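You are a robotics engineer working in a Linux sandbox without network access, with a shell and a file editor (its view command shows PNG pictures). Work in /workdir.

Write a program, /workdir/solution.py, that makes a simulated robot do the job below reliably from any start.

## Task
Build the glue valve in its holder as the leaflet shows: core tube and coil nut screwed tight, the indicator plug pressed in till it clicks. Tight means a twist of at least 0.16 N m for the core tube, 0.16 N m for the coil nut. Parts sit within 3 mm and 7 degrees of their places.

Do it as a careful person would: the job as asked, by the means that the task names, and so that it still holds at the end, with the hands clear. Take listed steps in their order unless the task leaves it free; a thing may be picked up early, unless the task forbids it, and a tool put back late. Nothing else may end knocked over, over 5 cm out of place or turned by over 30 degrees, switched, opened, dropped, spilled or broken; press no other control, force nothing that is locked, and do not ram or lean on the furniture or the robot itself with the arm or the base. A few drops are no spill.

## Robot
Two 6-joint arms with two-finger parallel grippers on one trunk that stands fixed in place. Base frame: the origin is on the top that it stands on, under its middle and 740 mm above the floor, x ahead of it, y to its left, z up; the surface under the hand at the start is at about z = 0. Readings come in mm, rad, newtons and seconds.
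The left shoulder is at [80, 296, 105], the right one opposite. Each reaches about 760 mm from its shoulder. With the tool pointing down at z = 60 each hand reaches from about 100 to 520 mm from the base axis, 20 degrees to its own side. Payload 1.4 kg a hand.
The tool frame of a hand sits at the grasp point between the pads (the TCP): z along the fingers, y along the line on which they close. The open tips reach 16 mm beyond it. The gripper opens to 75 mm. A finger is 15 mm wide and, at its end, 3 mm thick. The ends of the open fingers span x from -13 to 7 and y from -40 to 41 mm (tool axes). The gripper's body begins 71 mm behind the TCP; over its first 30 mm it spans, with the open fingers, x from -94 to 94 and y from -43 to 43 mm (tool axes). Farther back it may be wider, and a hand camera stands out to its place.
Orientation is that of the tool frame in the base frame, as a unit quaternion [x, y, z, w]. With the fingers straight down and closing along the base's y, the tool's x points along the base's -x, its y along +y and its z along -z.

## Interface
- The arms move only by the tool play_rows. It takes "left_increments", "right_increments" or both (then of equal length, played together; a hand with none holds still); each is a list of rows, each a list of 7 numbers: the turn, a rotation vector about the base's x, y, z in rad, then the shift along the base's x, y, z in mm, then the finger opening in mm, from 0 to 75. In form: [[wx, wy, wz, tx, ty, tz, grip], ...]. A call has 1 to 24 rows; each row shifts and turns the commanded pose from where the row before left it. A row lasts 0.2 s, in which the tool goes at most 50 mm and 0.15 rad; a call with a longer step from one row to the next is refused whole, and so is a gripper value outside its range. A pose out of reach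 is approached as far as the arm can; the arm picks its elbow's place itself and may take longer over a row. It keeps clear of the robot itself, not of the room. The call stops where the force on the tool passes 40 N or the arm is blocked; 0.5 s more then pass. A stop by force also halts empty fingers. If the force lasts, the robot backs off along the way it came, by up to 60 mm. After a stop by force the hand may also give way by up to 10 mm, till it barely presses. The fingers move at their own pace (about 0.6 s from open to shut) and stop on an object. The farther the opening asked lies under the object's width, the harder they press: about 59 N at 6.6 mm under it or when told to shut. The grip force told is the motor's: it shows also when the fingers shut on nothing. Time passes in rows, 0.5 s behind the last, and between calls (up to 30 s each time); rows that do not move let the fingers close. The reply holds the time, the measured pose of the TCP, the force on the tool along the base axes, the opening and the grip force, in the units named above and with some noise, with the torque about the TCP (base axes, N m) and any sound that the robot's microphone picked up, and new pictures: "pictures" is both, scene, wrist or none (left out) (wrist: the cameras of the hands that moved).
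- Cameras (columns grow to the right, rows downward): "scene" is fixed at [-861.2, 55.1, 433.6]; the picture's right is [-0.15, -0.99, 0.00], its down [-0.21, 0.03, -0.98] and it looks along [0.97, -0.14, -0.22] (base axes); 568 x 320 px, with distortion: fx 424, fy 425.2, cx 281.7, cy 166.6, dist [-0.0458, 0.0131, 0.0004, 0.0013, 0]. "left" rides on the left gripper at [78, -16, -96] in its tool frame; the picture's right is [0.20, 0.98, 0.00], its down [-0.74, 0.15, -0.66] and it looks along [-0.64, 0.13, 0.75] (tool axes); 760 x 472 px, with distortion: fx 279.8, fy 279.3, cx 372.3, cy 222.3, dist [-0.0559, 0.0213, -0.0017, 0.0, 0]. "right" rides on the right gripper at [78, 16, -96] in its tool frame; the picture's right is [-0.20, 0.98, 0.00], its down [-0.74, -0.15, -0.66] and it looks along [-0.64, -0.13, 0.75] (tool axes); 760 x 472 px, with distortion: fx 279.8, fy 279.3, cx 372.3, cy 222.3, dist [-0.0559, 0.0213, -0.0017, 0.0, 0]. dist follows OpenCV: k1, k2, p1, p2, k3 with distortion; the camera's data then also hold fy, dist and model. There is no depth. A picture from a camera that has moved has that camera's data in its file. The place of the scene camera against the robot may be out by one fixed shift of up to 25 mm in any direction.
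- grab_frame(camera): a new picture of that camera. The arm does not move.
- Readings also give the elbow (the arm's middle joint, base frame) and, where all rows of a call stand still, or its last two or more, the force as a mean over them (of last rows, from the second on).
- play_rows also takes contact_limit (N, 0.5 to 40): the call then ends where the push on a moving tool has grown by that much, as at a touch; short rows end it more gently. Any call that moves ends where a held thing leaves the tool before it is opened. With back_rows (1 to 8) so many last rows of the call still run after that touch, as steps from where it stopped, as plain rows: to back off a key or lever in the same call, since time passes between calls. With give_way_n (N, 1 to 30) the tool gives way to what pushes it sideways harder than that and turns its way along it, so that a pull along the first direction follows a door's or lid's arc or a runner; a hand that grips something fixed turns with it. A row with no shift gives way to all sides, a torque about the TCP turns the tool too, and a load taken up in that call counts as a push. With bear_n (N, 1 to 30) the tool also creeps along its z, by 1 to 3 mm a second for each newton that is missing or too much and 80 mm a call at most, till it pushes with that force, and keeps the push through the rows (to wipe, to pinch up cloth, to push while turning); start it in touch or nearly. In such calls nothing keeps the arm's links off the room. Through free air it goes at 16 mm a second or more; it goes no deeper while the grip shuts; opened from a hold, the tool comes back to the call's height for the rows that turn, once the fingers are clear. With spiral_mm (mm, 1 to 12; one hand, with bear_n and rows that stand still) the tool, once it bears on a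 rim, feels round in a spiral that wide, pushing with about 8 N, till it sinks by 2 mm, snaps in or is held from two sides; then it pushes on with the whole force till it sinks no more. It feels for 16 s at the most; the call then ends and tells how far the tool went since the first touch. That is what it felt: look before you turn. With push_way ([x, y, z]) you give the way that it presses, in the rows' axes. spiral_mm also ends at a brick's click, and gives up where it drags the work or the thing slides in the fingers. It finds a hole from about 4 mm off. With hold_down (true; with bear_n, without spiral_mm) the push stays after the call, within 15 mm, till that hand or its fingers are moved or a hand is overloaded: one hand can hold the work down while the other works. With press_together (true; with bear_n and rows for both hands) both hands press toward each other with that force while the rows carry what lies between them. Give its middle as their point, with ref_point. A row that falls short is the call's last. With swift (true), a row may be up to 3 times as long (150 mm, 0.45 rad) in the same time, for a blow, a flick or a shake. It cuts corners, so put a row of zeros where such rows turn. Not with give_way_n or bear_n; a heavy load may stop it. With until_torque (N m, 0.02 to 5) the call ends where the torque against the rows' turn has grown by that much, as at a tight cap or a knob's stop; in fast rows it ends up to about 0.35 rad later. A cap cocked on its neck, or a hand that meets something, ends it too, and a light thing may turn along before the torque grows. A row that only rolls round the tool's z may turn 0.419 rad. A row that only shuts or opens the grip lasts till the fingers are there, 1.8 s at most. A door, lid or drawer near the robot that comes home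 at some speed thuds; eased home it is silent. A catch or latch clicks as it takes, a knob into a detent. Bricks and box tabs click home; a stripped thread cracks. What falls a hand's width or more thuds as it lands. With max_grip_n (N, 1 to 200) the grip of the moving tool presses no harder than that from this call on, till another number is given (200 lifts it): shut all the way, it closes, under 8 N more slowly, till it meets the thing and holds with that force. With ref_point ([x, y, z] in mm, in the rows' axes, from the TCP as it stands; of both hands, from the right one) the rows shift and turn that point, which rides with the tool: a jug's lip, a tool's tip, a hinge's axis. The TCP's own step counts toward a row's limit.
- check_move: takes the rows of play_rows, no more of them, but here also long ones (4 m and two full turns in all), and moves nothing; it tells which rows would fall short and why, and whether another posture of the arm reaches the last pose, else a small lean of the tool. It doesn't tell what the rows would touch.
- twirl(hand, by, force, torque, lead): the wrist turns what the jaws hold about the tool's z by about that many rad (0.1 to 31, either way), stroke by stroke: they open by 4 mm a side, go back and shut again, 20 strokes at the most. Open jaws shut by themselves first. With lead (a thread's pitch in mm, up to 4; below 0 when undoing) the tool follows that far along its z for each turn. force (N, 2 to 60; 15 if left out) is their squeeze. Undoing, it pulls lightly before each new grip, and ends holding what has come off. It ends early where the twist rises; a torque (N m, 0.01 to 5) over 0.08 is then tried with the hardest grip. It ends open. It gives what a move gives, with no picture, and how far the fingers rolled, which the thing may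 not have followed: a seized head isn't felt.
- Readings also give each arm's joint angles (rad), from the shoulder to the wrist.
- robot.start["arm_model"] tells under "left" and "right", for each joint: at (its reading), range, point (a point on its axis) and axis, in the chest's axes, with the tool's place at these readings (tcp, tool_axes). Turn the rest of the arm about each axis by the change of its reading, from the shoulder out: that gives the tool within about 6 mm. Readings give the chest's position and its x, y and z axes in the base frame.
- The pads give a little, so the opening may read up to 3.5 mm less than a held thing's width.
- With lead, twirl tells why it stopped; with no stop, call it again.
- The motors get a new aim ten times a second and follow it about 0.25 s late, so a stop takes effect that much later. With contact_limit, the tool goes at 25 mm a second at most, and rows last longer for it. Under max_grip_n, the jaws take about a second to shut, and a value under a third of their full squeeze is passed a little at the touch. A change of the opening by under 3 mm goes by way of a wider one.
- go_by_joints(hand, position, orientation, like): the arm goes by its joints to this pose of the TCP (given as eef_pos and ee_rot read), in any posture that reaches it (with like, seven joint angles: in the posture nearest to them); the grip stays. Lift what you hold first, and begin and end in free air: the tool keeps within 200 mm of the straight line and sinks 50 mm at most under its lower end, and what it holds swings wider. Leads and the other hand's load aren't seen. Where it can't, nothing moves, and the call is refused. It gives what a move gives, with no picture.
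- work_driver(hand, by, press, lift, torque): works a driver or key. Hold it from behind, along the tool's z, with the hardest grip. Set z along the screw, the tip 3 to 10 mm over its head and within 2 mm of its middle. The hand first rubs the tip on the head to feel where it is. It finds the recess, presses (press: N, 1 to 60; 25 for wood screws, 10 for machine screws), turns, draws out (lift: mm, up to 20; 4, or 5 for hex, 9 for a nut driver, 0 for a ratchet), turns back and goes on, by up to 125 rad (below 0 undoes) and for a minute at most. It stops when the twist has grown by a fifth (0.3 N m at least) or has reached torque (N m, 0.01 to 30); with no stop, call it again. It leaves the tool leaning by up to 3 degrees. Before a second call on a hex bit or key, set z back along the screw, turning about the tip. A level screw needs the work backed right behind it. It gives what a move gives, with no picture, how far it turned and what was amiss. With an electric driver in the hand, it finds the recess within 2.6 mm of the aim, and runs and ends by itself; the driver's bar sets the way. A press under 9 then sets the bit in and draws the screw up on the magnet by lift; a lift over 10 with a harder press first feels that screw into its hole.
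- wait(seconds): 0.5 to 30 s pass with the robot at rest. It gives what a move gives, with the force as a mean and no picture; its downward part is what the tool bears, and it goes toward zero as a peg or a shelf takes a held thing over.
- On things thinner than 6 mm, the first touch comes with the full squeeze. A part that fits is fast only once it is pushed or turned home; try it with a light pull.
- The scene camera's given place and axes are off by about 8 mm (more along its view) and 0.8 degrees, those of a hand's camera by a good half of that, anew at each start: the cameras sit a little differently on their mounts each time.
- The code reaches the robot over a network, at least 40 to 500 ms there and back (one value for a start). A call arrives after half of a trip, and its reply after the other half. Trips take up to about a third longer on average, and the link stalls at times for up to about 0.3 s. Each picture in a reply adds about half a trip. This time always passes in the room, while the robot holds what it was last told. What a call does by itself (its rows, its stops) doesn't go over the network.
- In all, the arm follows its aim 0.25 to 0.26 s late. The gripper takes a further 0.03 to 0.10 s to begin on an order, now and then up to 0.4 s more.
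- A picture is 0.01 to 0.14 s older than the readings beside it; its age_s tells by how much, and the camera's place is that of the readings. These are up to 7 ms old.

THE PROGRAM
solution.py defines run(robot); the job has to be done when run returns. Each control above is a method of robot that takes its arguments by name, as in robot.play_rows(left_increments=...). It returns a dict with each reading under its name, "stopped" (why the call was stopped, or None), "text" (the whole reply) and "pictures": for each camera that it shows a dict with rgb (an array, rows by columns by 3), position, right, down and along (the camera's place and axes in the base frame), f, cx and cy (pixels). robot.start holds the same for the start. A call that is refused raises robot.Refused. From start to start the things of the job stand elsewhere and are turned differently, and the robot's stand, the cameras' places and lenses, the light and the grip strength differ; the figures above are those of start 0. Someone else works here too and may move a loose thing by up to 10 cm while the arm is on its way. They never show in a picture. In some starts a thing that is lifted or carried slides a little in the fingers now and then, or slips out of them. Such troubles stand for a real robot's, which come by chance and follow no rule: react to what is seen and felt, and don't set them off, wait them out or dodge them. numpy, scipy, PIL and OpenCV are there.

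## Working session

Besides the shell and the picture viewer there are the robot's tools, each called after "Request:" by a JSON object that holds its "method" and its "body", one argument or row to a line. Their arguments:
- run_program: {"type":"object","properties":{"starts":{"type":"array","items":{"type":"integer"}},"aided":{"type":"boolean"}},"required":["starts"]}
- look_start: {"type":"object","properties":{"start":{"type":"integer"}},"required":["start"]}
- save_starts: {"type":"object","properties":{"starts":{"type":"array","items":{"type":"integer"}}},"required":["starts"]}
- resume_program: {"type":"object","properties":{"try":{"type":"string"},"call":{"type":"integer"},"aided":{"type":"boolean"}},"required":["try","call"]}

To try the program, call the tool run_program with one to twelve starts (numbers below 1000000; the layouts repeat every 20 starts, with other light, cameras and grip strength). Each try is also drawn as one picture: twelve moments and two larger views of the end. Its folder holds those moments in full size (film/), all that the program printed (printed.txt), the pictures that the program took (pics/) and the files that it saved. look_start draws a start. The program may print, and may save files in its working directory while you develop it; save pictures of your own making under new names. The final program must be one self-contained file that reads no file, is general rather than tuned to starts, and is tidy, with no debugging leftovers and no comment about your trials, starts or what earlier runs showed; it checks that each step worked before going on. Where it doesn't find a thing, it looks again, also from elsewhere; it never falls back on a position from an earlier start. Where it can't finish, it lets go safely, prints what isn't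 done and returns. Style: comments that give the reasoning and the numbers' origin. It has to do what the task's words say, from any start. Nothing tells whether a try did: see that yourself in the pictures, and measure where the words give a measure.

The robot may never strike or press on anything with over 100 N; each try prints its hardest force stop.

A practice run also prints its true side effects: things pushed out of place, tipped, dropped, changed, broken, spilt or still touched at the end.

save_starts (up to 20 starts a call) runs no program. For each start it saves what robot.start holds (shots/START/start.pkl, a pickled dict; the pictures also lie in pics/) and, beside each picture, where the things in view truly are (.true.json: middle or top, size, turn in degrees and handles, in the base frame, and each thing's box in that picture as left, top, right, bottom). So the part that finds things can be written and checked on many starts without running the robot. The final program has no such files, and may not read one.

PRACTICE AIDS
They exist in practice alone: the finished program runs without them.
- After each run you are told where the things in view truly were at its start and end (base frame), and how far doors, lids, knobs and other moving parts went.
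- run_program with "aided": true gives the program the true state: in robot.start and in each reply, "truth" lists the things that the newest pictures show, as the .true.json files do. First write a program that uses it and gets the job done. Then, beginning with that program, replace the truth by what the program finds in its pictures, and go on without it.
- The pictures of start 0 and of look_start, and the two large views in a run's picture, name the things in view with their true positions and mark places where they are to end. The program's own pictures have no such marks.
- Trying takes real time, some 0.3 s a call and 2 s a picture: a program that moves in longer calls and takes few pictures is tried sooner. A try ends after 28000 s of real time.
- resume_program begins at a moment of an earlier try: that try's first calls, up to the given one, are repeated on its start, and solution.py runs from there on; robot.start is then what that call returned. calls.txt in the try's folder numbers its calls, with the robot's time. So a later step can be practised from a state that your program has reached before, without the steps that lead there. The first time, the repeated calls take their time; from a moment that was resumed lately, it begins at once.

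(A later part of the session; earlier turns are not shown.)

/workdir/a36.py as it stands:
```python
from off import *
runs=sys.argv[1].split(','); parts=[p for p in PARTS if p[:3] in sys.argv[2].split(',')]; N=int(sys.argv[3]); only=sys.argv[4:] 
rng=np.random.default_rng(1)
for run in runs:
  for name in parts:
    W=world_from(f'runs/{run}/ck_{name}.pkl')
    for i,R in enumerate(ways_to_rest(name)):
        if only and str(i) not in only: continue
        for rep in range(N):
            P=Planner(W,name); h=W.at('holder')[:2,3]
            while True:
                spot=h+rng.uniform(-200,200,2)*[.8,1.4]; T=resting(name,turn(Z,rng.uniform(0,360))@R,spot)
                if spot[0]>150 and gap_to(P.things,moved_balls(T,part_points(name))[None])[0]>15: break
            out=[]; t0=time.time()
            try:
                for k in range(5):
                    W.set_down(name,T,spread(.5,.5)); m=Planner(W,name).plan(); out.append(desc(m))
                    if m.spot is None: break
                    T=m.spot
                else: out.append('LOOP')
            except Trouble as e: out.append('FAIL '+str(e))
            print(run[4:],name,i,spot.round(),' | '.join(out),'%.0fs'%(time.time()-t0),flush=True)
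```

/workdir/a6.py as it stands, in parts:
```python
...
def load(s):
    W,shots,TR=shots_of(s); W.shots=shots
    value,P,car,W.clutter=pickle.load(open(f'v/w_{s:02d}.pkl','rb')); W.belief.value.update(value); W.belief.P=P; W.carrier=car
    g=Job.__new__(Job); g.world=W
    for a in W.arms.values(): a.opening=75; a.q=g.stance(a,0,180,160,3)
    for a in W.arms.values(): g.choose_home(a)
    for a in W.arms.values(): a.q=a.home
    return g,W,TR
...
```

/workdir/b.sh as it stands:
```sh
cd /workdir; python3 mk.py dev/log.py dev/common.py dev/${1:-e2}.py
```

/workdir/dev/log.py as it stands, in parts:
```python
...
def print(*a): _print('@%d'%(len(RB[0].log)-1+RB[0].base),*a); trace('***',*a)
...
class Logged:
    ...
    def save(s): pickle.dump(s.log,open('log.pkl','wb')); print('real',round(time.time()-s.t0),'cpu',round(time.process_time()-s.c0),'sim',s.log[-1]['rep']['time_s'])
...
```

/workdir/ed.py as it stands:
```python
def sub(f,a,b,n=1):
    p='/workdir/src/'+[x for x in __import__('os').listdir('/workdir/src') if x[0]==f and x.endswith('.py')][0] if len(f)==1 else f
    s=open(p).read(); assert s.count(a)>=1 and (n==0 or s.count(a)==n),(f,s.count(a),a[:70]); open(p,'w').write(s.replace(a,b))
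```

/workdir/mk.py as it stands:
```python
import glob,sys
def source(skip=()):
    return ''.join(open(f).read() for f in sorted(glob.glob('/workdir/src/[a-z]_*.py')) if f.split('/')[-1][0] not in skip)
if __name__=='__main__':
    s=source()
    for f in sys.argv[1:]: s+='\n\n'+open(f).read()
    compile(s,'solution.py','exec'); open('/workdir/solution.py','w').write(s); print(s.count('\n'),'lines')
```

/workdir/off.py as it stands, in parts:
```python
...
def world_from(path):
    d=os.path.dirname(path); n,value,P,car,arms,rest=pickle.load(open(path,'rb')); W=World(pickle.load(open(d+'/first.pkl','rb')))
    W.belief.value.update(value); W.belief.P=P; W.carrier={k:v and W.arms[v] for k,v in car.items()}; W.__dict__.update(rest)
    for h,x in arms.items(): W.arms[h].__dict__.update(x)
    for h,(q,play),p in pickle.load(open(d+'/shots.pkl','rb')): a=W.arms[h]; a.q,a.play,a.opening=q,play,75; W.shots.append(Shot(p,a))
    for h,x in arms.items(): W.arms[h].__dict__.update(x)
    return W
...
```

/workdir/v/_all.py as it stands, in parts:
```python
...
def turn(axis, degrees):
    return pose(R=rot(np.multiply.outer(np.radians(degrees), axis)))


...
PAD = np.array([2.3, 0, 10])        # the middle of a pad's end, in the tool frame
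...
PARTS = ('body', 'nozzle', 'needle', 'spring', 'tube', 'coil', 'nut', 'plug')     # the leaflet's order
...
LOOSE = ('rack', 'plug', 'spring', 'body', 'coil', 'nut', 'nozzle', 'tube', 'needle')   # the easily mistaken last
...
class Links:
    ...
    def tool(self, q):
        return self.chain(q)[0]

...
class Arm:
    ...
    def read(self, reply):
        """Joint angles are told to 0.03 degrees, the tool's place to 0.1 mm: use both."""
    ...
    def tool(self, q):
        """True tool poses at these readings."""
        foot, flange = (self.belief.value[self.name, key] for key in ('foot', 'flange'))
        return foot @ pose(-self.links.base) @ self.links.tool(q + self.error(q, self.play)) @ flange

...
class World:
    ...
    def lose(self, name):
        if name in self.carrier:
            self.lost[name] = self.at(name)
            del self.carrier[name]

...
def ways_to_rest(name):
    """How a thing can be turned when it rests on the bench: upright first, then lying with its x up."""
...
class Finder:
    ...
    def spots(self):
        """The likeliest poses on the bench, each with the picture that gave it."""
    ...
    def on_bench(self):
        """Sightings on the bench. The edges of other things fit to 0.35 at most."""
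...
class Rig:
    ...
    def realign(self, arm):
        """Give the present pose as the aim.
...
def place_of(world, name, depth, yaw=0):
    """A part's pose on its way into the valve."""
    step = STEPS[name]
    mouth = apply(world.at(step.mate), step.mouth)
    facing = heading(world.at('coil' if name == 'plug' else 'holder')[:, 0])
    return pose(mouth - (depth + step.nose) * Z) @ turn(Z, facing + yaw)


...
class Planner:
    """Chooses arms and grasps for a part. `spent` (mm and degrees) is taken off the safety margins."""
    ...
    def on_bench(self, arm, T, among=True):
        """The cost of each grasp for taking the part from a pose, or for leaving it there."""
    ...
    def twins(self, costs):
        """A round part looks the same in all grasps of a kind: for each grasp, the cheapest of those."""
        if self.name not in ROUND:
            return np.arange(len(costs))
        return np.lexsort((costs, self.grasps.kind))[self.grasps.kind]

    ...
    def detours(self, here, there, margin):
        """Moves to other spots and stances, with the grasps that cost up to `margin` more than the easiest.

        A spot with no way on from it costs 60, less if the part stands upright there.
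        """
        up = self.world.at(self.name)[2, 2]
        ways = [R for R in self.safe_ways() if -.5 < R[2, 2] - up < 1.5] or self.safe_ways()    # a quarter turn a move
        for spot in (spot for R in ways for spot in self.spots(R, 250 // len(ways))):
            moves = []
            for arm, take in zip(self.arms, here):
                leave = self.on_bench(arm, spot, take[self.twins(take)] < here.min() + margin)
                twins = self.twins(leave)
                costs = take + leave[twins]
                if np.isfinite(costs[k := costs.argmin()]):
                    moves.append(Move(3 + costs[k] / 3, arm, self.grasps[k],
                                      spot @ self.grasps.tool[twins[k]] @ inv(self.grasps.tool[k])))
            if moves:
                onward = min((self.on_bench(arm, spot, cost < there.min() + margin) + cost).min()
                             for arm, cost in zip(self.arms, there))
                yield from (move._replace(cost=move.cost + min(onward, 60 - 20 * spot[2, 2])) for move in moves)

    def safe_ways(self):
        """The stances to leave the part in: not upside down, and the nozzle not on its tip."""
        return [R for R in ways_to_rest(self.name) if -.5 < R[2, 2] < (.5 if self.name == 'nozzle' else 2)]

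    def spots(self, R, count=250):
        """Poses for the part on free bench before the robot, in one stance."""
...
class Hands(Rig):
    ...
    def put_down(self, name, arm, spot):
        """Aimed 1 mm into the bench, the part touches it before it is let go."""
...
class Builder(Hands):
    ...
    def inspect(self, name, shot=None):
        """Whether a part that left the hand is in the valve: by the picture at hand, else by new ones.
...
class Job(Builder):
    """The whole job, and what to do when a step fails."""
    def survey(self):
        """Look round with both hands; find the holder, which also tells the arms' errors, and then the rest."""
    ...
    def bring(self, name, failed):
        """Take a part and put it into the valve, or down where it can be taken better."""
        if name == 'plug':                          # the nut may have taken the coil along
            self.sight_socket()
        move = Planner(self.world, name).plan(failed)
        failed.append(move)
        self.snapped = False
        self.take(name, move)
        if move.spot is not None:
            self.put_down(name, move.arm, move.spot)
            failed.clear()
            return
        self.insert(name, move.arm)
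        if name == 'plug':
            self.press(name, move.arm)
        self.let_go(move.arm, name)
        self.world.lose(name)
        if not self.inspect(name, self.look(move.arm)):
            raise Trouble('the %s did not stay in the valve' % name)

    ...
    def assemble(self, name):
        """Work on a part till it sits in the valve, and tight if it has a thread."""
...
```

```bash
cd /workdir && cat > a37.py <<'EOF'
from off import *
run=sys.argv[1]; 
for name in [p for p in PARTS if p[:3] in sys.argv[2].split(',')]:
    W=world_from(f'runs/{run}/ck_{name}.pkl'); P=Planner(W,name); g=P.grasps
    lean=np.round(np.degrees(np.arccos(np.clip(-g.tool[:,2,2],-1,1))))
    h=np.round((g.tool@np.r_[PAD,1])[:,2],0)
    print(name,len(g))
    for i,R in enumerate(ways_to_rest(name)):
        ok=np.zeros(len(g),bool); best=np.full(len(g),np.inf)
        for spot in P.spots(R,40):
            for arm in P.arms: best=np.minimum(best,P.on_bench(arm,spot))
        best=best[P.twins(best)]
        d={}
        for k in np.flatnonzero(np.isfinite(best)):
            key=(g.width[k],int(lean[k])); d[key]=min(d.get(key,99),best[k])
        print(' stance',i,' '.join('%g/%d:%.0f'%(*k,v) for k,v in sorted(d.items())))
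EOF
python3 a37.py 047_start65 noz,nut,plu; python3 a37.py 047_start62 bod,coi
```

```text
nozzle 8136
 stance 0 12.9/0:1 12.9/7:1 12.9/8:1 12.9/15:1 12.9/23:1 12.9/30:1 12.9/38:2 12.9/45:2 12.9/52:3
 stance 1 7.2/60:11 7.2/68:7 7.2/75:7 7.2/83:6 7.2/90:6 7.2/97:6 7.2/105:7 7.2/112:7 7.2/120:8 7.2/128:9 7.2/135:11 12.9/45:7 12.9/52:5 12.9/60:4 12.9/68:3 12.9/75:3 12.9/83:2 12.9/90:2 12.9/97:2 12.9/98:2 12.9/105:3 12.9/112:3 12.9/120:4 12.9/128:4 12.9/135:7 34/90:26
 stance 2 7.2/128:14 7.2/135:8 12.9/135:7 12.9/142:6 12.9/150:5
nut 4896
 stance 0 26.2/0:1 26.2/7:1 26.2/8:1 26.2/15:1 26.2/23:1 26.2/30:2 26.2/38:2 26.2/45:4
 stance 1 16/90:26 26.2/45:3 26.2/52:2 26.2/60:1 26.2/68:1 26.2/75:1 26.2/83:1 26.2/90:1 26.2/97:1 26.2/98:1 26.2/105:1 26.2/112:1 26.2/120:2 26.2/128:2 26.2/135:3
 stance 2 26.2/135:8 26.2/142:6 26.2/150:5
plug 340
 stance 0 17.8/0:1 17.8/7:1 17.8/8:1 17.8/15:1 17.8/23:1 17.8/30:1 17.8/38:2 17.8/45:3 17.8/52:9 21.6/0:4 21.6/7:4 21.6/8:4 21.6/15:4 21.6/23:4 21.6/30:4 21.6/38:5 21.6/45:6 21.6/52:8
 stance 1 17.8/45:4 17.8/52:2 17.8/60:2 17.8/68:1 17.8/75:1 17.8/83:1 17.8/90:1 17.8/97:1 17.8/98:1 17.8/105:1 17.8/112:1 17.8/120:2 17.8/128:2 17.8/135:4 35/90:26
 stance 2 17.8/135:3 17.8/142:2 17.8/150:1 21.6/135:9 21.6/142:48 21.6/150:22
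 stance 3 21.6/45:8 21.6/52:6 21.6/60:5 21.6/68:5 21.6/75:4 21.6/83:4 21.6/90:4 21.6/97:4 21.6/98:4 21.6/105:4 21.6/112:5 21.6/120:5 21.6/128:6 21.6/135:8 35/90:26
 stance 4 21.6/45:8 21.6/52:6 21.6/60:5 21.6/68:5 21.6/75:4 21.6/83:4 21.6/90:4 21.6/97:4 21.6/98:4 21.6/105:4 21.6/112:5 21.6/120:5 21.6/128:6 21.6/135:8 35/90:26
body 870
 stance 0 19.7/0:12 19.7/7:12 19.7/8:12 19.7/15:12 19.7/45:14 19.7/52:15 36/0:1 36/7:1 36/8:1 36/15:1 36/23:1 36/30:1 36/38:2 36/45:3
 stance 1 19.7/45:15 19.7/52:22 19.7/60:13 19.7/68:12 19.7/75:5 19.7/83:4 19.7/90:4 35.7/90:26 36/45:3 36/52:2 36/60:1 36/68:1 36/75:1 36/83:1 36/90:1 36/97:1 36/98:1 36/105:1 36/112:1 36/120:1 36/128:2 36/135:3
 stance 2 36/135:3 36/142:2 36/150:1
 stance 3 19.7/45:15 19.7/52:22 19.7/60:13 19.7/68:12 19.7/75:5 19.7/83:4 19.7/90:4 35.7/90:26
 stance 4 19.7/45:15 19.7/52:22 19.7/60:13 19.7/68:12 19.7/75:5 19.7/83:4 19.7/90:4 35.7/90:26
coil 2198
 stance 0 35.8/0:1 35.8/7:1 35.8/8:1 35.8/15:1 35.8/23:1 35.8/30:1 35.8/38:2 35.8/45:3 35.8/52:7
 stance 1 35.8/45:3 35.8/52:2 35.8/60:1 35.8/68:1 35.8/75:1 35.8/83:1 35.8/90:1 35.8/97:1 35.8/98:1 35.8/105:1 35.8/112:1 35.8/120:1 35.8/128:2 35.8/135:3
 stance 2 35.8/135:3 35.8/142:2 35.8/150:1
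 stance 3 35.8/45:15 35.8/52:14 35.8/60:7 35.8/68:6 35.8/75:5 35.8/83:5 35.8/90:5 35.8/98:5 35.8/105:5 35.8/112:13
 stance 4 35.8/45:15 35.8/52:14 35.8/60:7 35.8/68:6 35.8/75:5 35.8/83:5 35.8/90:5 35.8/98:5 35.8/105:5 35.8/112:13
```

```bash
cd /workdir && sed -i 's/lean=np.round(np.degrees(np.arccos(np.clip(-g.tool\[:,2,2\],-1,1))))/lean=np.round(np.copysign(np.degrees(np.arccos(np.clip(-g.tool[:,2,2],-1,1))),-g.tool[:,2,0]))/' a37.py && python3 a37.py 047_start65 noz,nut,plu; python3 a37.py 047_start62 bod,coi
```

```text
nozzle 8136
 stance 0 12.9/-45:7 12.9/-38:3 12.9/-30:2 12.9/-23:1 12.9/-15:1 12.9/-7:1 12.9/0:1 12.9/8:1 12.9/15:1 12.9/23:1 12.9/30:1 12.9/38:2 12.9/45:2 12.9/52:3
 stance 1 7.2/-120:10 7.2/-112:8 7.2/-105:7 7.2/-97:6 7.2/-90:6 7.2/-83:6 7.2/-75:7 7.2/-68:7 7.2/-60:11 7.2/105:7 7.2/112:7 7.2/120:8 7.2/128:9 7.2/135:11 12.9/-120:6 12.9/-112:4 12.9/-105:3 12.9/-97:2 12.9/-90:2 12.9/-83:2 12.9/-75:3 12.9/-68:3 12.9/-60:4 12.9/-52:5 12.9/-45:7 12.9/60:6 12.9/68:4 12.9/75:3 12.9/83:2 12.9/90:2 12.9/98:2 12.9/105:3 12.9/112:3 12.9/120:4 12.9/128:4 12.9/135:7 34/-90:26
 stance 2 7.2/-135:8 7.2/-128:14 12.9/-150:5 12.9/-142:6 12.9/-135:7 12.9/150:8
nut 4896
 stance 0 26.2/-30:3 26.2/-23:2 26.2/-15:1 26.2/-7:1 26.2/0:1 26.2/8:1 26.2/15:1 26.2/23:1 26.2/30:2 26.2/38:2 26.2/45:4
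 stance 1 16/-90:26 26.2/-120:3 26.2/-112:2 26.2/-105:1 26.2/-97:1 26.2/-90:1 26.2/-83:1 26.2/-75:1 26.2/-68:1 26.2/-60:1 26.2/-52:2 26.2/-45:3 26.2/60:3 26.2/68:1 26.2/75:1 26.2/83:1 26.2/90:1 26.2/98:1 26.2/105:1 26.2/112:1 26.2/120:2 26.2/128:2 26.2/135:3
 stance 2 26.2/-150:5 26.2/-142:6 26.2/-135:8 26.2/150:7
plug 340
 stance 0 17.8/-38:5 17.8/-30:2 17.8/-23:1 17.8/-15:1 17.8/-7:1 17.8/0:1 17.8/8:1 17.8/15:1 17.8/23:1 17.8/30:1 17.8/38:2 17.8/45:3 17.8/52:9 21.6/-38:6 21.6/-30:5 21.6/-23:4 21.6/-15:4 21.6/-7:4 21.6/0:4 21.6/8:4 21.6/15:4 21.6/23:4 21.6/30:4 21.6/38:5 21.6/45:6 21.6/52:8
 stance 1 17.8/-120:3 17.8/-112:2 17.8/-105:1 17.8/-97:1 17.8/-90:1 17.8/-83:1 17.8/-75:1 17.8/-68:1 17.8/-60:2 17.8/-52:2 17.8/-45:4 17.8/60:3 17.8/68:2 17.8/75:1 17.8/83:1 17.8/90:1 17.8/98:1 17.8/105:1 17.8/112:1 17.8/120:2 17.8/128:2 17.8/135:4 35/-90:26
 stance 2 17.8/-150:1 17.8/-142:2 17.8/-135:3 17.8/150:3 21.6/-150:22 21.6/-142:48 21.6/-135:9 21.6/150:25
 stance 3 21.6/-120:7 21.6/-112:5 21.6/-105:5 21.6/-97:4 21.6/-90:4 21.6/-83:4 21.6/-75:4 21.6/-68:5 21.6/-60:5 21.6/-52:6 21.6/-45:8 21.6/60:7 21.6/68:5 21.6/75:5 21.6/83:4 21.6/90:4 21.6/98:4 21.6/105:4 21.6/112:5 21.6/120:5 21.6/128:6 21.6/135:8 35/-90:26
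 stance 4 21.6/-120:7 21.6/-112:5 21.6/-105:5 21.6/-97:4 21.6/-90:4 21.6/-83:4 21.6/-75:4 21.6/-68:5 21.6/-60:5 21.6/-52:6 21.6/-45:8 21.6/60:7 21.6/68:5 21.6/75:5 21.6/83:4 21.6/90:4 21.6/98:4 21.6/105:4 21.6/112:5 21.6/120:5 21.6/128:6 21.6/135:8 35/-90:26
body 870
 stance 0 19.7/-45:18 19.7/-15:12 19.7/-7:12 19.7/0:12 19.7/8:12 19.7/15:12 19.7/45:14 19.7/52:15 36/-38:8 36/-30:2 36/-23:1 36/-15:1 36/-7:1 36/0:1 36/8:1 36/15:1 36/23:1 36/30:1 36/38:2 36/45:3
 stance 1 19.7/-45:15 19.7/52:22 19.7/60:13 19.7/68:12 19.7/75:5 19.7/83:4 19.7/90:4 35.7/-90:26 36/-128:11 36/-120:2 36/-112:1 36/-105:1 36/-97:1 36/-90:1 36/-83:1 36/-75:1 36/-68:1 36/-60:1 36/-52:2 36/-45:3 36/52:11 36/60:2 36/68:1 36/75:1 36/83:1 36/90:1 36/98:1 36/105:1 36/112:1 36/120:1 36/128:2 36/135:3
 stance 2 36/-150:1 36/-142:2 36/-135:3 36/150:2
 stance 3 19.7/-45:15 19.7/52:22 19.7/60:13 19.7/68:12 19.7/75:5 19.7/83:4 19.7/90:4 35.7/-90:26
 stance 4 19.7/-45:15 19.7/52:22 19.7/60:13 19.7/68:12 19.7/75:5 19.7/83:4 19.7/90:4 35.7/-90:26
coil 2198
 stance 0 35.8/-45:10 35.8/-38:7 35.8/-30:2 35.8/-23:1 35.8/-15:1 35.8/-7:1 35.8/0:1 35.8/8:1 35.8/15:1 35.8/23:1 35.8/30:1 35.8/38:2 35.8/45:3 35.8/52:7
 stance 1 35.8/-128:11 35.8/-120:2 35.8/-112:1 35.8/-105:1 35.8/-97:1 35.8/-90:1 35.8/-83:1 35.8/-75:1 35.8/-68:1 35.8/-60:1 35.8/-52:2 35.8/-45:3 35.8/52:11 35.8/60:2 35.8/68:1 35.8/75:1 35.8/83:1 35.8/90:1 35.8/98:1 35.8/105:1 35.8/112:1 35.8/120:1 35.8/128:2 35.8/135:3
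 stance 2 35.8/-150:1 35.8/-142:2 35.8/-135:3 35.8/150:2
 stance 3 35.8/-90:26 35.8/-60:14 35.8/-52:14 35.8/-45:15 35.8/52:40 35.8/60:7 35.8/68:6 35.8/75:5 35.8/83:5 35.8/90:5 35.8/98:5 35.8/105:5 35.8/112:13
 stance 4 35.8/-90:26 35.8/-60:14 35.8/-52:14 35.8/-45:15 35.8/52:40 35.8/60:7 35.8/68:6 35.8/75:5 35.8/83:5 35.8/90:5 35.8/98:5 35.8/105:5 35.8/112:13
```

```bash
cd /workdir && cat ed.py && python3 - <<'EOF'
from ed import *
sub('k','''        ways = [R for R in self.safe_ways() if -.5 < R[2, 2] - up < 1.5] or self.safe_ways()    # a quarter turn a move
''','''        ways = [R for R in self.safe_ways() if -.5 < R[2, 2] - up < 1.5] or self.safe_ways()    # a quarter turn a move
        if up < -.5:        # the fingers' flare meets the bench before it lies flat; let go, it falls the rest
            ways = [turn(np.cross(Z, R[:3, 2]), 18) @ R for R in ways]
''')
sub('n','''            self.put_down(name, move.arm, move.spot)
            failed.clear()
''','''            self.put_down(name, move.arm, move.spot)
            if move.spot[2, 2] < -.2:               # left on an edge, it has fallen on its side
                self.world.lose(name)
            failed.clear()
''')
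EOF
sed -i 's/                    T=m.spot$/                    T=m.spot\n                    if T[2,2]<-.2: T=resting(name,turn(np.cross(Z,T[:3,2])\/norm(np.cross(Z,T[:3,2])),-18)@pose(R=T[:3,:3]),apply(T,middle_of(name)[0])[:2])/' a36.py; nproc
(python3 a36.py 047_start65 noz 4 2 > v/o1.txt &  python3 a36.py 047_start65 nut,plu 3 2 > v/o2.txt & python3 a36.py 047_start62 bod,coi 3 2 > v/o3.txt; wait); cat v/o[123].txt
```

```text
def sub(f,a,b,n=1):
    p='/workdir/src/'+[x for x in __import__('os').listdir('/workdir/src') if x[0]==f and x.endswith('.py')][0] if len(f)==1 else f
    s=open(p).read(); assert s.count(a)>=1 and (n==0 or s.count(a)==n),(f,s.count(a),a[:70]); open(p,'w').write(s.replace(a,b))
2
start65 nozzle 2 [430. -21.] 32.6 r lean -135 h 24.1 w 13 -> [ 203. -185.] z-0 | 9.2 l lean -52 h 35.3 w 13 29s
start65 nozzle 2 [174. 172.] 32.8 r lean -135 h 24.1 w 13 -> [ 212. -185.] z-0 | 9.2 l lean -52 h 35.3 w 13 19s
start65 nozzle 2 [ 311. -175.] 33.7 r lean -135 h 24.1 w 13 -> [ 208. -243.] z-0 | 10.5 r lean 68 h 34.5 w 13 12s
start65 nozzle 2 [ 231. -103.] 33.1 r lean -135 h 24.1 w 13 -> [ 226. -179.] z-0 | 9.6 l lean -52 h 35.3 w 13 11s
start65 nut 2 [430. -21.] 15.3 r lean -135 h 7.0 w 26 -> [ 201. -150.] z-0 | 5.6 l lean -52 h 11.0 w 26 18s
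start65 nut 2 [174. 172.] 15.3 r lean -135 h 7.0 w 26 -> [ 288. -100.] z-0 | 5.6 l lean -52 h 11.0 w 26 14s
start65 nut 2 [ 311. -175.] 15.4 r lean 150 h 7.0 w 26 -> [199. 110.] z-0 | 5.8 l lean -52 h 11.0 w 26 11s
start65 plug 2 [ 231. -103.] 19.1 r lean 150 h 22.0 w 18 -> [ 217. -199.] z-0 | 8.6 l lean -52 h 22.0 w 18 3s
start65 plug 2 [ 254. -160.] 18.3 r lean -135 h 22.0 w 18 -> [ 258. -156.] z-0 | 8.4 l lean -52 h 22.0 w 18 1s
start65 plug 2 [ 331. -185.] 40.2 r lean -135 h 25.6 w 22 -> [ 291. -152.] z-0 | 13.2 r lean -52 h 28.2 w 22 3s
start62 body 2 [384. 384.] 70.9 l lean -135 h 20.0 w 36 -> [261. 302.] z-0 | 19.3 l lean -45 h 34.9 w 20 -> [288. 307.] z1 | 4.7 l lean -7 h 20.0 w 36 13s
start62 body 2 [485.  81.] FAIL neither hand can bring the body into the valve 2s
start62 body 2 [229. 274.] 70.9 l lean 150 h 20.0 w 36 -> [241. -57.] z-0 | 21.9 r lean 52 h 21.2 w 36 6s
start62 coil 2 [327. 294.] FAIL neither hand can bring the coil into the valve 5s
start62 coil 2 [366. -73.] 13.7 r lean 150 h 20.0 w 36 -> [ 209. -115.] z-0 | 5.4 l lean -52 h 20.0 w 36 3s
start62 coil 2 [310. -58.] 13.7 r lean 150 h 20.0 w 36 -> [210.  17.] z-0 | 5.8 l lean -52 h 20.0 w 36 4s
```

```bash
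cd /workdir && python3 - <<'EOF'
from ed import *
sub('k','''            ways = [turn(np.cross(Z, R[:3, 2]), 18) @ R for R in ways]
''','''            ways = [turn(np.cross(Z, R[:3, 2]), 18) @ R for R in ways] + [turn(Y, 180)]
''')
EOF
sed -i 's/if T\[2,2\]<-.2:/if -.9<T[2,2]<-.2:/' a36.py
cat dev/common.py dev/e4.py dev/e5.py dev/e2.py; cat runs/050_start103/printed.txt; wc -l runs/050_start103/calls.txt runs/050_start116/calls.txt; cut -c1-110 runs/050_start103/calls.txt | tail -70 | awk 'NR%3==0'; sed -n 1,40p src/j_motion.py
```

```text
import sys
def truth_pose(t):
    n=SHORT.get(t['name'],t['name']); c=np.array(t['centre']); R=turn(Z,t['yaw']+180*(n=='coil')); off={'body':7.3,'coil':13.5}.get(n,0)
    if t['tilt']>45: return pose(c)@R@turn(X,90)@pose((0,0,-t['size'][2]/2))
    return pose(c)@R@pose((-off,0,-t['size'][2]/2))
def draw(view,things,hiding=(),pad=14,size=400,text=None,gamma=.75,centre=None,mm=45):
    U=[view.outline(m,T,[t for j,t in enumerate(things) if j!=i]+list(hiding),3.5)[1] for i,(m,T) in enumerate(things)]
    c=view.pixels(centre).clip(-500,1500); r=int(mm*280/norm(centre-view.eye)); k=size/(2*r); lo=c.astype(int)-r
    M=np.array([[k,0,(.5-lo[0])*k-.5],[0,k,(.5-lo[1])*k-.5]])
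    im=cv2.warpAffine(np.ascontiguousarray(view.rgb[:,:,::-1]),M,(size,size),flags=cv2.INTER_CUBIC); im=(255*(im/255.)**gamma).astype(np.uint8)
    for uu,c in zip(U,[(0,255,0),(255,0,255),(0,255,255),(255,255,0),(0,0,255)]*4):
        for p in (uu-lo+.5)*k-.5:
            if 0<=min(p) and max(p)<size: cv2.circle(im,(int(round(p[0]*4)),int(round(p[1]*4))),3,c,-1,cv2.LINE_AA,2)
    im=cv2.rotate(im,cv2.ROTATE_180)
    if text: cv2.putText(im,str(text),(3,15),0,.5,(0,0,0),3); cv2.putText(im,str(text),(3,15),0,.5,(255,255,255),1)
    return im
def now(g): return len(g.robot.log)-1+g.robot.base
def show(g,shot,name,text=''):
    W=g.world; n=now(g); os.makedirs('o',exist_ok=True)
    if name not in W.carrier:
        trace(n,text,'(no %s)'%name)
        if name in W.lost: cv2.imwrite(f'o/{n:04d}.jpg',draw(shot,W.placed(),W.hiding(shot)[:2],centre=W.lost[name][:3,3],text=f'{n} {shot.arm.name[0]} lost {name} {text}'))
        return
    c=apply(W.at(name),corners_of(MODELS[name]).mean(0))
    cv2.imwrite(f'o/{n:04d}.jpg',draw(shot,W.placed(),W.hiding(shot)[:2],centre=c,text=f'{n} {shot.arm.name[0]} {name} {text}'))
    T,G=W.frame(name); st=STEPS.get(name); t=g.robot.truth.get(name); fresh=any(SHORT.get(x['name'])==name for x in g.reply.get('truth') or []); rel=''; mate=None
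    if st:
        p=apply(T,st.nose*Z); M,GM=W.frame(st.mate); m=apply(M,st.mouth); d=(p-m)@W.at('holder')[:3,:3]
        if norm(d[:2])<40: mate=st.mate; rel=f'xy {d[:2]} depth {-d[2]:.1f} sd {np.sqrt(W.belief.cov((carry(p-T[:3,3])@G-carry(p-M[:3,3])@GM)[:3]).diagonal())}'
    trace(n,shot.arm.name[0],text,name,' '.join(f'{k[:3]}={v.quality:.2f}/{v.surprise:.1f}' for k,v in shot.seen.items() if k in(name,'holder',mate)),'|',rel,f'z {T[2,3]:.1f} tilt {angle_between(T[:3,2],Z):.1f}',*(('| true',[int(x) for x in t['centre']],'foot',int(t['foot_top_z'][0]),'tilt',t['tilt'],'yaw',int(t['yaw'])) if fresh else ()))
    g.robot.log[-1]['world']=(dict(W.belief.value),{k:v and v.name for k,v in W.carrier.items()},shot.T,shot.own_hand[1],text,name)
_look=Rig.look
def look(g,arm,*a,**k):
    shot=_look(g,arm,*a,**k); f=sys._getframe(1)
    while f.f_code.co_name in('look','<lambda>','<listcomp>','<genexpr>'): f=f.f_back
    show(g,shot,TAG[0] or 'holder',f.f_code.co_name); return shot
Rig.look=look
def checkpoint(g,tag):
    n=now(g); W=g.world
    if not os.path.exists('shots.pkl'): pickle.dump([(x.arm.name,x.stance,dict(rgb=x.rgb,f=x.K[0,0],fy=x.K[1,1],cx=x.K[0,2],cy=x.K[1,2])) for x in W.shots],open('shots.pkl','wb'))
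    pickle.dump((n,W.belief.value,W.belief.P,{k:v and v.name for k,v in W.carrier.items()},{h:{k:v for k,v in a.__dict__.items() if k not in('belief','links')} for h,a in W.arms.items()},{k:v for k,v in W.__dict__.items() if k not in('belief','arms','carrier','shots')}),open(f'ck_{tag}.pkl','wb'))
    trace('CHECKPOINT',tag,n)
def restore(R,path):
    d=os.path.dirname(path); n,value,P,car,arms,rest=pickle.load(open(path,'rb')); st=R.start; R.start=pickle.load(open(d+'/first.pkl','rb'))
    if hasattr(R,'log'): pickle.dump(R.start,open('first.pkl','wb'))
    g=Job(R); R.start=st; R.base=n; W=g.world; g.reply=st; g.fixed={x for x in('tube','nut','plug') if PARTS.index(x)<(PARTS+('check',)).index(path.split('ck_')[1][:-4])}
    W.belief.value.update(value); W.belief.P=P; W.carrier={k:v and W.arms[v] for k,v in car.items()}; W.__dict__.update(rest)
    for h,(q,play),p in pickle.load(open(d+'/shots.pkl','rb')): a=W.arms[h]; a.q,a.play,a.opening=q,play,75; W.shots.append(Shot(p,a))
    for h,x in arms.items(): W.arms[h].__dict__.update(x)
    return g
_assemble=Job.assemble
def assemble(g,name):
    TAG[0]=name; checkpoint(g,name); _assemble(g,name); t=g.robot.truth.get(name)
    trace('*** ok',name,now(g),*((t['foot_top_z'][0],t['tilt']) if t else ()))
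Job.assemble=assemble
_plan=Planner.plan
def plan(p,*a):
    m=_plan(p,*a); G=m.grasp.tool; T=p.world.at(p.name)
    (trace if m.spot is None else print)('plan',p.name,round(m.cost,1),m.arm.name,'lean',np.copysign(angle_between(G[:3,2],-Z),-G[2,0]).round(),'at',T[:3,3].round(),None if m.spot is None else m.spot[:3,3].round()); return m
Planner.plan=plan
_best=Finder.best
def best(f):
    b=_best(f); t=RB[0].truth.get(f.name); trace('find',f.name,len(f.shots),b and (round(b.merit,2),b.views,apply(b.T,f.middle).round(),b.T[2,2].round(1)),t and (t['centre'],t['tilt'])); return b
Finder.best=best
_lookout=Hands.lookout
def lookout(g,points,*a,**k):
    sh=_lookout(g,points,*a,**k); trace('lookout',points.mean(0).round(),sh and (sh.arm.name,sh.eye.round())); return sh
Hands.lookout=lookout
_pulse=Rig.pulse
def pulse(g,arm,wanted):
    q,aim,kick=arm.q.copy(),arm.aim.copy(),arm.kick.copy(); _pulse(g,arm,wanted); g.robot.log[-1]['pulse']=(arm.name,q,aim,kick,wanted,arm.q.copy(),arm.aim.copy())
Rig.pulse=pulse
_play=Rig.play
def play(g,arm,aims,**k):
    q,aim=arm.q.copy(),arm.aim.copy(); r=_play(g,arm,aims,**k); g.robot.log[-1]['play']=(arm.name,q,aim,np.array(aims),arm.q.copy(),g.held_by(arm),sys._getframe(1).f_code.co_name); return r
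Rig.play=play
_stroke=Builder.stroke
def stroke(g,arm,name,poses):
    R=[]
    try:
        for r in _stroke(g,arm,name,poses): R.append(r); yield r
    finally: trace('stroke',now(g),arm.name[0],np.round(R,2),arm.opening,g.reply[arm.name+'_grasp_force'])
Builder.stroke=stroke
_check=Job.check
def check(g):
    checkpoint(g,'check'); _check(g); trace('final',*[(n,round(g.depth(n),1),round((g.yaw(n)+90)%180-90,1)) for n in('body','coil','nut','plug')])
    print(*['%s %d/%d/%d'%(n[:3],t['foot_top_z'][0],t['tilt'],t['yaw']) for n in PARTS if (t:=g.robot.truth.get(n))])
Job.check=check
_Rinit=Rig.__init__
def Rinit(g,robot): _Rinit(g,robot); g.setbacks=g.setbacks[:2]
Rig.__init__=Rinit
def run(robot):
    R=Logged(robot)
    for line in open('/workdir/dev/resume.txt').read().strip().split('\n'):
        path,last=line.split(); f=pickle.load(open(os.path.dirname(path)+'/first.pkl','rb'))
        L=pickle.load(open(os.path.dirname(path)+'/log.pkl','rb'))
        if any(abs(e['rep']['time_s']-R.start['time_s'])<3 and norm(np.subtract(e['rep']['left_eef_pos'],R.start['left_eef_pos']))+norm(np.subtract(e['rep']['right_eef_pos'],R.start['right_eef_pos']))<1.5 for e in L): break
    L=None; print(path)
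    try:
        g=restore(R,path); first=path.split('ck_')[1][:-4]
        for a in g.world.arms.values(): a.read(R.start); a.grip=a.opening; g.realign(a)
        g.world.lose(first)
        for name in PARTS[PARTS.index(first):PARTS.index(last)+1]: g.assemble(name)
        if last=='plug': g.check()
    except Exception: print(traceback.format_exc()[-900:])
    R.save()
# practice only: the fingers let a part fall once, at the lift or on the way, to try the recovery
LIMIT[0]=2600
DROPPED=set(); _take=Hands.take; _travel=Rig.travel
def drop(g,arm,name):
    DROPPED.add(name); print('DROP',name,g.world.at(name)[:3,3].round())
    g.call('play_rows',**{arm.name+'_increments':[[0,0,0,0,0,0,float(min(arm.opening+10,75))]]}); g.play(arm,[arm.aim])
def take(g,name,move):
    if name in DROPPED or name not in VICTIMS: return _take(g,name,move)
    g.seize(name,move); g.lift(move.arm,30)
    if LUCK.random()<.3:
        q=move.arm.q; T=place_of(g.world,name,-60)@inv(g.world.belief.value[name]); goal=move.arm.angles(T)
        goal=g.raised(move.arm,q,40); goal[0]+=LUCK.uniform(-.08,.08); g.travel(move.arm,goal)
    drop(g,move.arm,name)
Hands.take=take
_run=run
def run(robot):
    global LUCK,VICTIMS
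    LUCK=np.random.default_rng(int(robot.start['pictures']['left']['rgb'].sum())); VICTIMS=set(LUCK.choice(PARTS,4,replace=False))
    R=Logged(robot); pickle.dump(R.start,open('first.pkl','wb'))
    try: _run(R)
    except Exception: print(traceback.format_exc()[-900:])
    R.save()
_run=run
def run(robot):
    R=Logged(robot); pickle.dump(R.start,open('first.pkl','wb'))
    try: _run(R)
    except Exception: print(traceback.format_exc()[-900:])
    R.save()
nozzle: the left arm stopped: the nozzle slipped out
nozzle: neither hand can bring the nozzle into the valve
nozzle: neither hand can bring the nozzle into the valve
nozzle: neither hand can bring the nozzle into the valve
nozzle: neither hand can bring the nozzle into the valve
nozzle: neither hand can bring the nozzle into the valve
nozzle: neither hand can bring the nozzle into the valve
nozzle: neither hand can bring the nozzle into the valve
nozzle: neither hand can bring the nozzle into the valve
nozzle: neither hand can bring the nozzle into the valve
nozzle: neither hand can bring the nozzle into the valve
nozzle: neither hand can bring the nozzle into the valve
Not done: nozzle, needle, spring, tube, coil, nut, plug (the nozzle is not in place)
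 154 runs/050_start103/calls.txt
 203 runs/050_start116/calls.txt
 357 total
87 177.8 s play_rows
90 183.7 s play_rows
93 187.9 s play_rows
96 192.1 s play_rows
99 195.9 s play_rows
102 201.0 s go_by_joints
105 206.1 s play_rows
108 211.9 s play_rows
111 219.5 s go_by_joints
114 232.6 s play_rows
117 242.1 s play_rows
120 248.9 s play_rows
123 262.9 s go_by_joints
126 276.5 s play_rows
129 285.8 s play_rows
132 292.6 s play_rows
135 306.9 s go_by_joints
138 320.9 s play_rows
141 330.6 s play_rows
144 337.5 s play_rows
147 350.9 s go_by_joints
150 364.4 s play_rows
153 376.6 s play_rows


# ---------------------------------------------------------------- moving

# Friction keeps each joint behind its aim: degrees going up and going down, and degrees more for
# each N m that it carries. Measured at the ends of slow moves.
LAG = np.array([[.3, .4, .85, .75, .8, .7], [.3, .45, 1.15, .55, .8, .9]]) * DEG
LAG_BY_LOAD = np.array([[0, .065, 0, 0, 0, 0], [0, .12, 0, .7, 0, 0]]) * DEG
LEVER = np.array([380, 380, 300, 240, 170, 90.])     # about how many mm of the hand a rad of each joint moves


class Rig:
    """The robot's controls, for arms that stick and trail."""

    def __init__(self, robot):
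        self.robot, self.reply, self.world = robot, robot.start, World(robot.start)
        self.snapped = False                        # whether the plug's catch has been heard
        self.recent = []                            # the newest picture
        # What a step may end with; the last two are a fit or a pose that has no solution.
        self.setbacks = Trouble, robot.Refused, ValueError, cv2.error
        for arm in self.world.arms.values():
            arm.aim, arm.home, arm.grip = arm.q, arm.q, 75.
            arm.kick = np.zeros((2, 6))             # what a pulse needs beyond the lag to start a joint

    def call(self, control, **arguments):
        self.reply = getattr(self.robot, control)(**arguments)
        for arm in self.world.arms.values():
            arm.read(self.reply)
        self.snapped |= any(sound in self.reply['text'].partition('heard')[2][:40] for sound in ('snap', 'click'))

    def play(self, arm, aims, **options):
        """Give the motors these aims, one a row."""
        path = [arm.aim]
        for aim in np.clip(aims, *(arm.links.range + [.006, -.006]).T):
            change = change_to(*arm.links.tool(np.array([aim, path[-1]])))
            n = int(max(norm(change[:3]) / 45, norm(change[3:]) / .14)) + 1     # the limits of a row
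            path += list(np.linspace(path[-1], aim, n + 1)[1:])
        poses = arm.links.tool(np.array(path))
        rows = [[*map(float, np.roll(change_to(b, a), 3)), float(arm.grip)] for a, b in zip(poses, poses[1:])]
        for first in range(0, len(rows), 24):
```

```bash
cd /workdir && (python3 a36.py 047_start62 bod,coi 3 2 > v/o3.txt & python3 a36.py 047_start65 noz,nut,plu,spr 2 0 1 > v/o1.txt; wait); cat v/o3.txt v/o1.txt
```

```text
start62 body 2 [384. 384.] 70.9 l lean -135 h 20.0 w 36 -> [261. 302.] z-0 | 18.5 l lean -45 h 34.9 w 20 -> [194. 222.] z1 | 4.1 l lean -7 h 20.0 w 36 8s
start62 body 2 [485.  81.] 84.3 l lean -150 h 20.0 w 36 -> [214. -73.] z-1 | 71.0 r lean -135 h 20.0 w 36 -> [ 208. -334.] z-0 | 25.2 r lean -97 h 20.0 w 36 -> [ 240. -188.] z0 | 21.4 r lean 52 h 21.2 w 36 12s
start62 body 2 [229. 274.] 70.9 l lean 150 h 20.0 w 36 -> [206. -10.] z-0 | 21.9 r lean 52 h 21.2 w 36 5s
start62 coil 2 [327. 294.] 84.0 l lean -150 h 20.0 w 36 -> [231.  69.] z-1 | 13.0 r lean -142 h 20.0 w 36 -> [ 207. -119.] z-0 | 5.5 l lean -52 h 20.0 w 36 6s
start62 coil 2 [366. -73.] 13.8 r lean 150 h 20.0 w 36 -> [ 199. -133.] z-0 | 5.6 l lean -52 h 20.0 w 36 3s
start62 coil 2 [310. -58.] 13.6 r lean -135 h 20.0 w 36 -> [242.  56.] z-0 | 5.7 l lean -52 h 20.0 w 36 3s
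start65 nozzle 0 [430. -21.] 6.2 r lean 8 h 33.2 w 13 5s
start65 nozzle 0 [174. 172.] 4.3 l lean -7 h 33.2 w 13 6s
start65 nozzle 1 [ 254. -160.] 9.7 r lean -52 h 35.3 w 13 3s
start65 nozzle 1 [414.  93.] 10.4 l lean -60 h 35.0 w 13 2s
start65 spring 0 [178.  46.] 3.8 l lean -15 h 15.3 w 12 5s
start65 spring 0 [186. 109.] 3.6 l lean -15 h 15.3 w 12 2s
start65 spring 1 [ 355. -105.] 13.5 r lean -90 h 15.3 w 12 -> [ 389. -309.] z0 | 8.6 r lean -52 h 17.4 w 12 10s
start65 spring 1 [213. 209.] 10.3 l lean -68 h 16.6 w 12 4s
start65 nut 0 [ 417. -143.] 4.4 r lean -15 h 11.0 w 26 1s
start65 nut 0 [ 227. -205.] 3.9 r lean -15 h 11.0 w 26 1s
start65 nut 1 [441. 241.] 10.8 l lean 112 h 11.0 w 26 -> [214. 128.] z0 | 5.9 r lean -52 h 11.0 w 26 3s
start65 nut 1 [ 253. -246.] 7.2 r lean 68 h 11.0 w 26 1s
start65 plug 0 [396. 218.] 4.6 l lean 8 h 22.0 w 18 0s
start65 plug 0 [235. 108.] 4.9 l lean 15 h 22.0 w 18 0s
start65 plug 1 [174. 127.] 12.0 l lean -83 h 22.0 w 18 -> [ 199. -169.] z0 | 8.1 l lean -52 h 22.0 w 18 2s
start65 plug 1 [430. 246.] 10.6 l lean 68 h 22.0 w 18 0s
```

```bash
cd /workdir && sed -n 40,194p src/j_motion.py; cat dev/log.py; cat dev/e6.py; tail -3 runs/050_start103/calls.txt runs/050_start116/calls.txt
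```

```text
        for first in range(0, len(rows), 24):
            self.call('play_rows', **{arm.name + '_increments': rows[first:first + 24]}, **options)
            stopped = self.reply['stopped'] or 'short by' in self.reply['text'] and 'it fell short of its aim'
            if (held := self.held_by(arm)) and arm.opening < 3:
                self.world.lose(held)
                stopped = 'the %s slipped out' % held
            if stopped:
                self.realign(arm)
                raise Trouble('the %s arm stopped: %s' % (arm.name, stopped))
        arm.aim = path[-1]

    def realign(self, arm):
        """Give the present pose as the aim.

        Rows count from the last aim, and their sum drifts from it by 0.01 degrees a call; after
        a stop it is not known at all.
        """
        arm.aim = arm.q
        with contextlib.suppress(self.robot.Refused):
            self.call('go_by_joints', hand=arm.name, position=list(self.reply[arm.name + '_eef_pos']),
                      orientation=list(self.reply[arm.name + '_ee_rot']),
                      like=list(self.reply[arm.name + '_joint angles']))

    @staticmethod
    def lag(arm, q, way):
        return np.where(way > 0, *LAG + LAG_BY_LOAD * abs(arm.links.weight(q)))

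    def follow(self, arm, path):
        """Lead the joints through these postures, each aim ahead by the joint's lag."""
        if arm.links.slack(path).min() < min(arm.links.slack(arm.q), 0) - 2:
            raise Trouble('a move leaves the reach of the %s arm' % arm.name)
        path = np.vstack([arm.q, path])
        aims, way, mark = [], np.zeros(6), path[0]
        for q in path[1:]:
            clear = abs(q - mark) > .1 * DEG
            way, mark = np.where(clear, np.sign(q - mark), way), np.where(clear, q, mark)
            aims.append(q + way * self.lag(arm, q, way))
        # Aims are sent as poses, so one that the arm would take in another posture goes without its lead.
        unique = lambda aim: abs(arm.links.angles(arm.links.tool(aim)) - aim).max() < .01
        aims = [aim if unique(aim) else q for aim, q in zip(aims, path[1:])]
        self.play(arm, aims + aims[-1:])

    def pulse(self, arm, wanted):
        """Move joints by fractions of a degree.

        A joint that is pulled steadily breaks loose with a jump of 0.3 degrees. A short pull
        that is taken back moves it by about 0.7 of what lies beyond a threshold; the
        thresholds are learnt from what each pulse did.
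        """
        before, way = arm.q, np.sign(wanted)
        side = (way < 0).astype(int), np.arange(6)
        beyond = np.minimum(abs(wanted) / .7, abs(wanted) + .15 * DEG)
        size = 1.05 * self.lag(arm, before, way) + arm.kick[side] + beyond
        self.play(arm, [before + way * size] * 2 + [before + wanted])
        done = (arm.q - before) * way
        short = abs(wanted) - done + np.where(done < .04 * DEG, .06 * DEG, 0)
        lesson = abs(way) * np.clip(.8 * short, -.25 * DEG, .25 * DEG)
        arm.kick[side] = np.clip(arm.kick[side] + lesson, -.5 * DEG, .7 * DEG)

    def settle(self, arm, goal, point=None, mm=.3, degrees=.6, height=.8, tries=12):
        """Bring the tool to a pose. `point` (tool frame) is what has to be right to `mm` sideways."""
        point = pose(np.zeros(3) if point is None else point)
        scale = 1 / np.r_[mm, mm, height, np.full(3, degrees * DEG)]
        subsets = np.array(list(itertools.product((0, 1), repeat=6)))
        for k in range(tries + 1):
            T = arm.T
            miss = change_to(goal @ point, T @ point) * scale
            if max(norm(miss[:2]), abs(miss[2]), norm(miss[3:])) < 1:
                return True
            if k == tries:
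                return False
            if not np.isfinite(goal).all() or norm(miss[3:]) * degrees > 14:
                raise Trouble('the %s hand would have to swing too far so close to things' % arm.name)
            # Each joint that moves adds an error of its own (0.06 degrees at best), so move as few as will do.
            J = scale[:, None] * (carry(T[:3, :3] @ point[:3, 3]) @ arm.links.jacobian(arm.q))
            A = J * subsets[:, None, :]
            steps = np.linalg.solve(A.transpose(0, 2, 1) @ A + np.eye(6), (miss @ A)[..., None])[..., 0]
            scatter = norm(J.T) * .055 * DEG * subsets
            self.pulse(arm, steps[(norm(miss - steps @ J.T) ** 2 + norm(scatter) ** 2).argmin()])

    def line(self, arm, goal, step=8.):
        """Go straight to a pose, `step` mm a row."""
        T = arm.T
        change = change_to(goal, T)
        n = int(max(norm(change[:3]) / step, norm(change[3:]) * 200 / step)) + 1
        self.follow(arm, arm.angles(np.array([nudge(T, change * k / n) for k in range(1, n + 1)])))

    def held_by(self, arm):
        return next((name for name, carrier in self.world.carrier.items() if carrier is arm), None)

    def room(self, arm, q):
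        """For postures: the distance from all known things, and the height above the bench.

        More than 550 mm to the side the bench is not surveyed, and counts as 70 mm higher.
        """
        held = self.held_by(arm)
        balls = hand_balls(arm.opening)
        if held:
            balls = np.vstack([balls, moved_balls(self.world.belief.value[held], part_points(held))])
        balls = np.concatenate([moved_balls(arm.tool(q), balls), link_balls(arm, q)[:, 3:]], 1)
        other = self.world.other(arm)
        gap = np.minimum(gap_to(self.world.placed(but=[held]), balls), gap_to_arm(other, other.q, balls))
        return np.c_[gap, height_of(balls - (abs(balls[..., 1:2]) > 550) * [0, 0, 70, 0])]

    def route(self, arm, goal):
        """Postures from here to `goal` that keep 20 mm from things and 75 mm above the bench.

        The height clears any loose part, wherever someone may have put it. Both margins
        shrink toward the ends. Detours lift the hand by leaning the shoulder back.
        """
        ends = np.array([arm.q, goal])
        at_ends, chance = self.room(arm, ends), self.world.chance
        lifts = [(a, b) for a in (0, 8, 16, 28) for b in (0, 8, 16, 28)]
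        detours = [ends - np.outer(lift, [0, DEG, 0, 0, 0, 0]) for lift in sorted(lifts, key=sum)]
        detours += [ends + chance.normal([0, -.4, 0, 0, 0, 0], [.2, .5, .3, .4, .2, .5], (2, 6)) * k / 150
                    for k in range(20, 220)]
        for share, via in itertools.product((1, .6), detours):      # failing all else, closer to things
            corners = [ends[0], *via, ends[1]]
            path = np.vstack([np.linspace(a, b, int(norm((b - a) * LEVER) / 12) + 2)[1:]
                              for a, b in zip(corners, corners[1:])])
            if arm.links.slack(via).min() < min(2, arm.links.slack(ends).min()):
                continue
            from_ends = norm(arm.tool(path)[:, None, :3, 3] - arm.tool(ends)[:, :3, 3])
            needed = np.minimum([20, 75], (at_ends - 1 + from_ends[..., None] * [.1, .4]).min(1))
            if (self.room(arm, path) > np.minimum(needed, needed * [share, 1])).all():
                return corners
        raise Trouble('no free way for the %s arm' % arm.name)

    def travel(self, arm, goal):
        """Go to a posture through free air, slowly near both ends."""
        corners = np.array(self.route(arm, goal))
        arm.kick *= .6
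        marks = np.r_[0, np.cumsum(norm(np.diff(corners, axis=0) * LEVER) + 1e-6)]
        steps, s = list(marks[1:]), 0
        while (s := s + min(42, 8 + .6 * s, 4 + .4 * (marks[-1] - s))) < marks[-1] - 3:
            if abs(marks - s).min() > 4:
                steps.append(s)
        steps = np.unique(np.round(steps, 3))
        self.follow(arm, np.array([np.interp(steps, marks, joint) for joint in corners.T]).T)
        self.realign(arm)

    def fingers(self, arm, opening, force=200):
        arm.grip = opening
        self.play(arm, [arm.aim], max_grip_n=force)

    def picture(self, arm):
        self.play(arm, [arm.aim], pictures='wrist')
        return self.reply['pictures'][arm.name]

    def look(self, arm):
        """Take a picture and correct the poses of all that it shows."""
        shot = Shot(self.picture(arm), arm)
        self.world.track(shot)
        self.recent = [shot]
        return shot
import pickle, time, os, traceback, sys
np.set_printoptions(suppress=True,precision=2,linewidth=170); cv2.setNumThreads(1)
_tr=open('trace.txt','w',buffering=1); _print=print
def trace(*a): _print(*a,file=_tr)
def print(*a): _print('@%d'%(len(RB[0].log)-1+RB[0].base),*a); trace('***',*a)
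RB=[None]
class Logged:
    def __init__(s,robot): RB[0]=s; s._r=robot; s.start=robot.start; s.Refused=robot.Refused; s.log=[dict(call='start',args={},rep=robot.start,h=None,tag=None)]; s.t0=time.time(); s.c0=time.process_time(); s.truth={}; s.base=0
    def __getattr__(s,k):
        def f(**a):
            assert len(s.log)<LIMIT[0],'call limit'; rep=getattr(s._r,k)(**a); lite=dict(rep)
            lite['pictures']={h:{**p,'rgb':cv2.imencode('.jpg',p['rgb'],[1,97,cv2.IMWRITE_JPEG_SAMPLING_FACTOR,0x111111])[1]} for h,p in rep.get('pictures',{}).items()}
            s.log.append(dict(call=k,args=a,rep=lite,h=a.get('camera'),tag=TAG[0]))
            for t in rep.get('truth') or []: s.truth[SHORT.get(t['name'],t['name'])]=t
            if rep['stopped'] or 'short' in rep['text'] or 'hear' in rep['text']: print('!',k,rep['stopped'],[l[:160] for l in rep['text'].split('\n') if 'short' in l or 'hear' in l])
            return rep
        return f
    def save(s): pickle.dump(s.log,open('log.pkl','wb')); print('real',round(time.time()-s.t0),'cpu',round(time.process_time()-s.c0),'sim',s.log[-1]['rep']['time_s'])
TAG=['']; LIMIT=[1700]
SHORT={'valve body':'body','brass nozzle':'nozzle','armature needle':'needle','return spring':'spring','core tube':'tube','round coil':'coil','coil nut':'nut','indicator plug':'plug','valve parts block':'rack'}
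MMD=np.array([1,1,1,DEG,DEG,DEG])
def run(robot):
    R=Logged(robot)
    for line in open('/workdir/dev/resume.txt').read().strip().split('\n'):
        path,last=line.split(); f=pickle.load(open(os.path.dirname(path)+'/first.pkl','rb'))
        L=pickle.load(open(os.path.dirname(path)+'/log.pkl','rb'))
        if any(abs(e['rep']['time_s']-R.start['time_s'])<3 and norm(np.subtract(e['rep']['left_eef_pos'],R.start['left_eef_pos']))+norm(np.subtract(e['rep']['right_eef_pos'],R.start['right_eef_pos']))<1.5 for e in L): break
    L=None; print(path)
    try:
        g=restore(R,path); first=path.split('ck_')[1][:-4]
        for a in g.world.arms.values(): a.read(R.start); a.grip=a.opening; g.realign(a)
        g.world.lose(first); g.world.lost[first]=place_of(g.world,first,3); LIMIT[0]=130
        for name in PARTS[PARTS.index(first):PARTS.index(last)+1]: g.assemble(name)
        if last=='plug': g.check()
    except Exception: print(traceback.format_exc()[-900:])
    R.save()tail: option used in invalid context -- 3
```

```bash
cd /workdir && cat > dev/e7.py <<'EOF'
def run(robot):
    global LOOSE
    R=Logged(robot); st=R.start; LIMIT[0]=330
    R.start=pickle.load(open('/workdir/shots/%s/start.pkl'%open('/workdir/dev/resume.txt').read().strip(),'rb')); pickle.dump(R.start,open('first.pkl','wb'))
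    try:
        g=Job(R); R.start=st; g.reply=st; W=g.world
        for a in W.arms.values(): a.read(st); a.grip=a.opening; g.realign(a)
        full=LOOSE; LOOSE=tuple(n for n in full if n!='body'); g.survey(); LOOSE=full
        W.lost['body']=place_of(W,'body',10); print('body',g.inspect('body'))
        g.assemble('nozzle')
    except Exception: print(traceback.format_exc()[-900:])
    R.save()
EOF
echo 103 > dev/resume.txt; ./b.sh e7; tail -n 3 runs/050_start103/calls.txt; tail -n 3 runs/050_start116/calls.txt
```

```text
2454 lines
152 366.1 s play_rows
153 376.6 s play_rows
154 377.5 s go_by_joints
201 524.6 s play_rows
202 526.2 s play_rows
203 527.3 s go_by_joints
```

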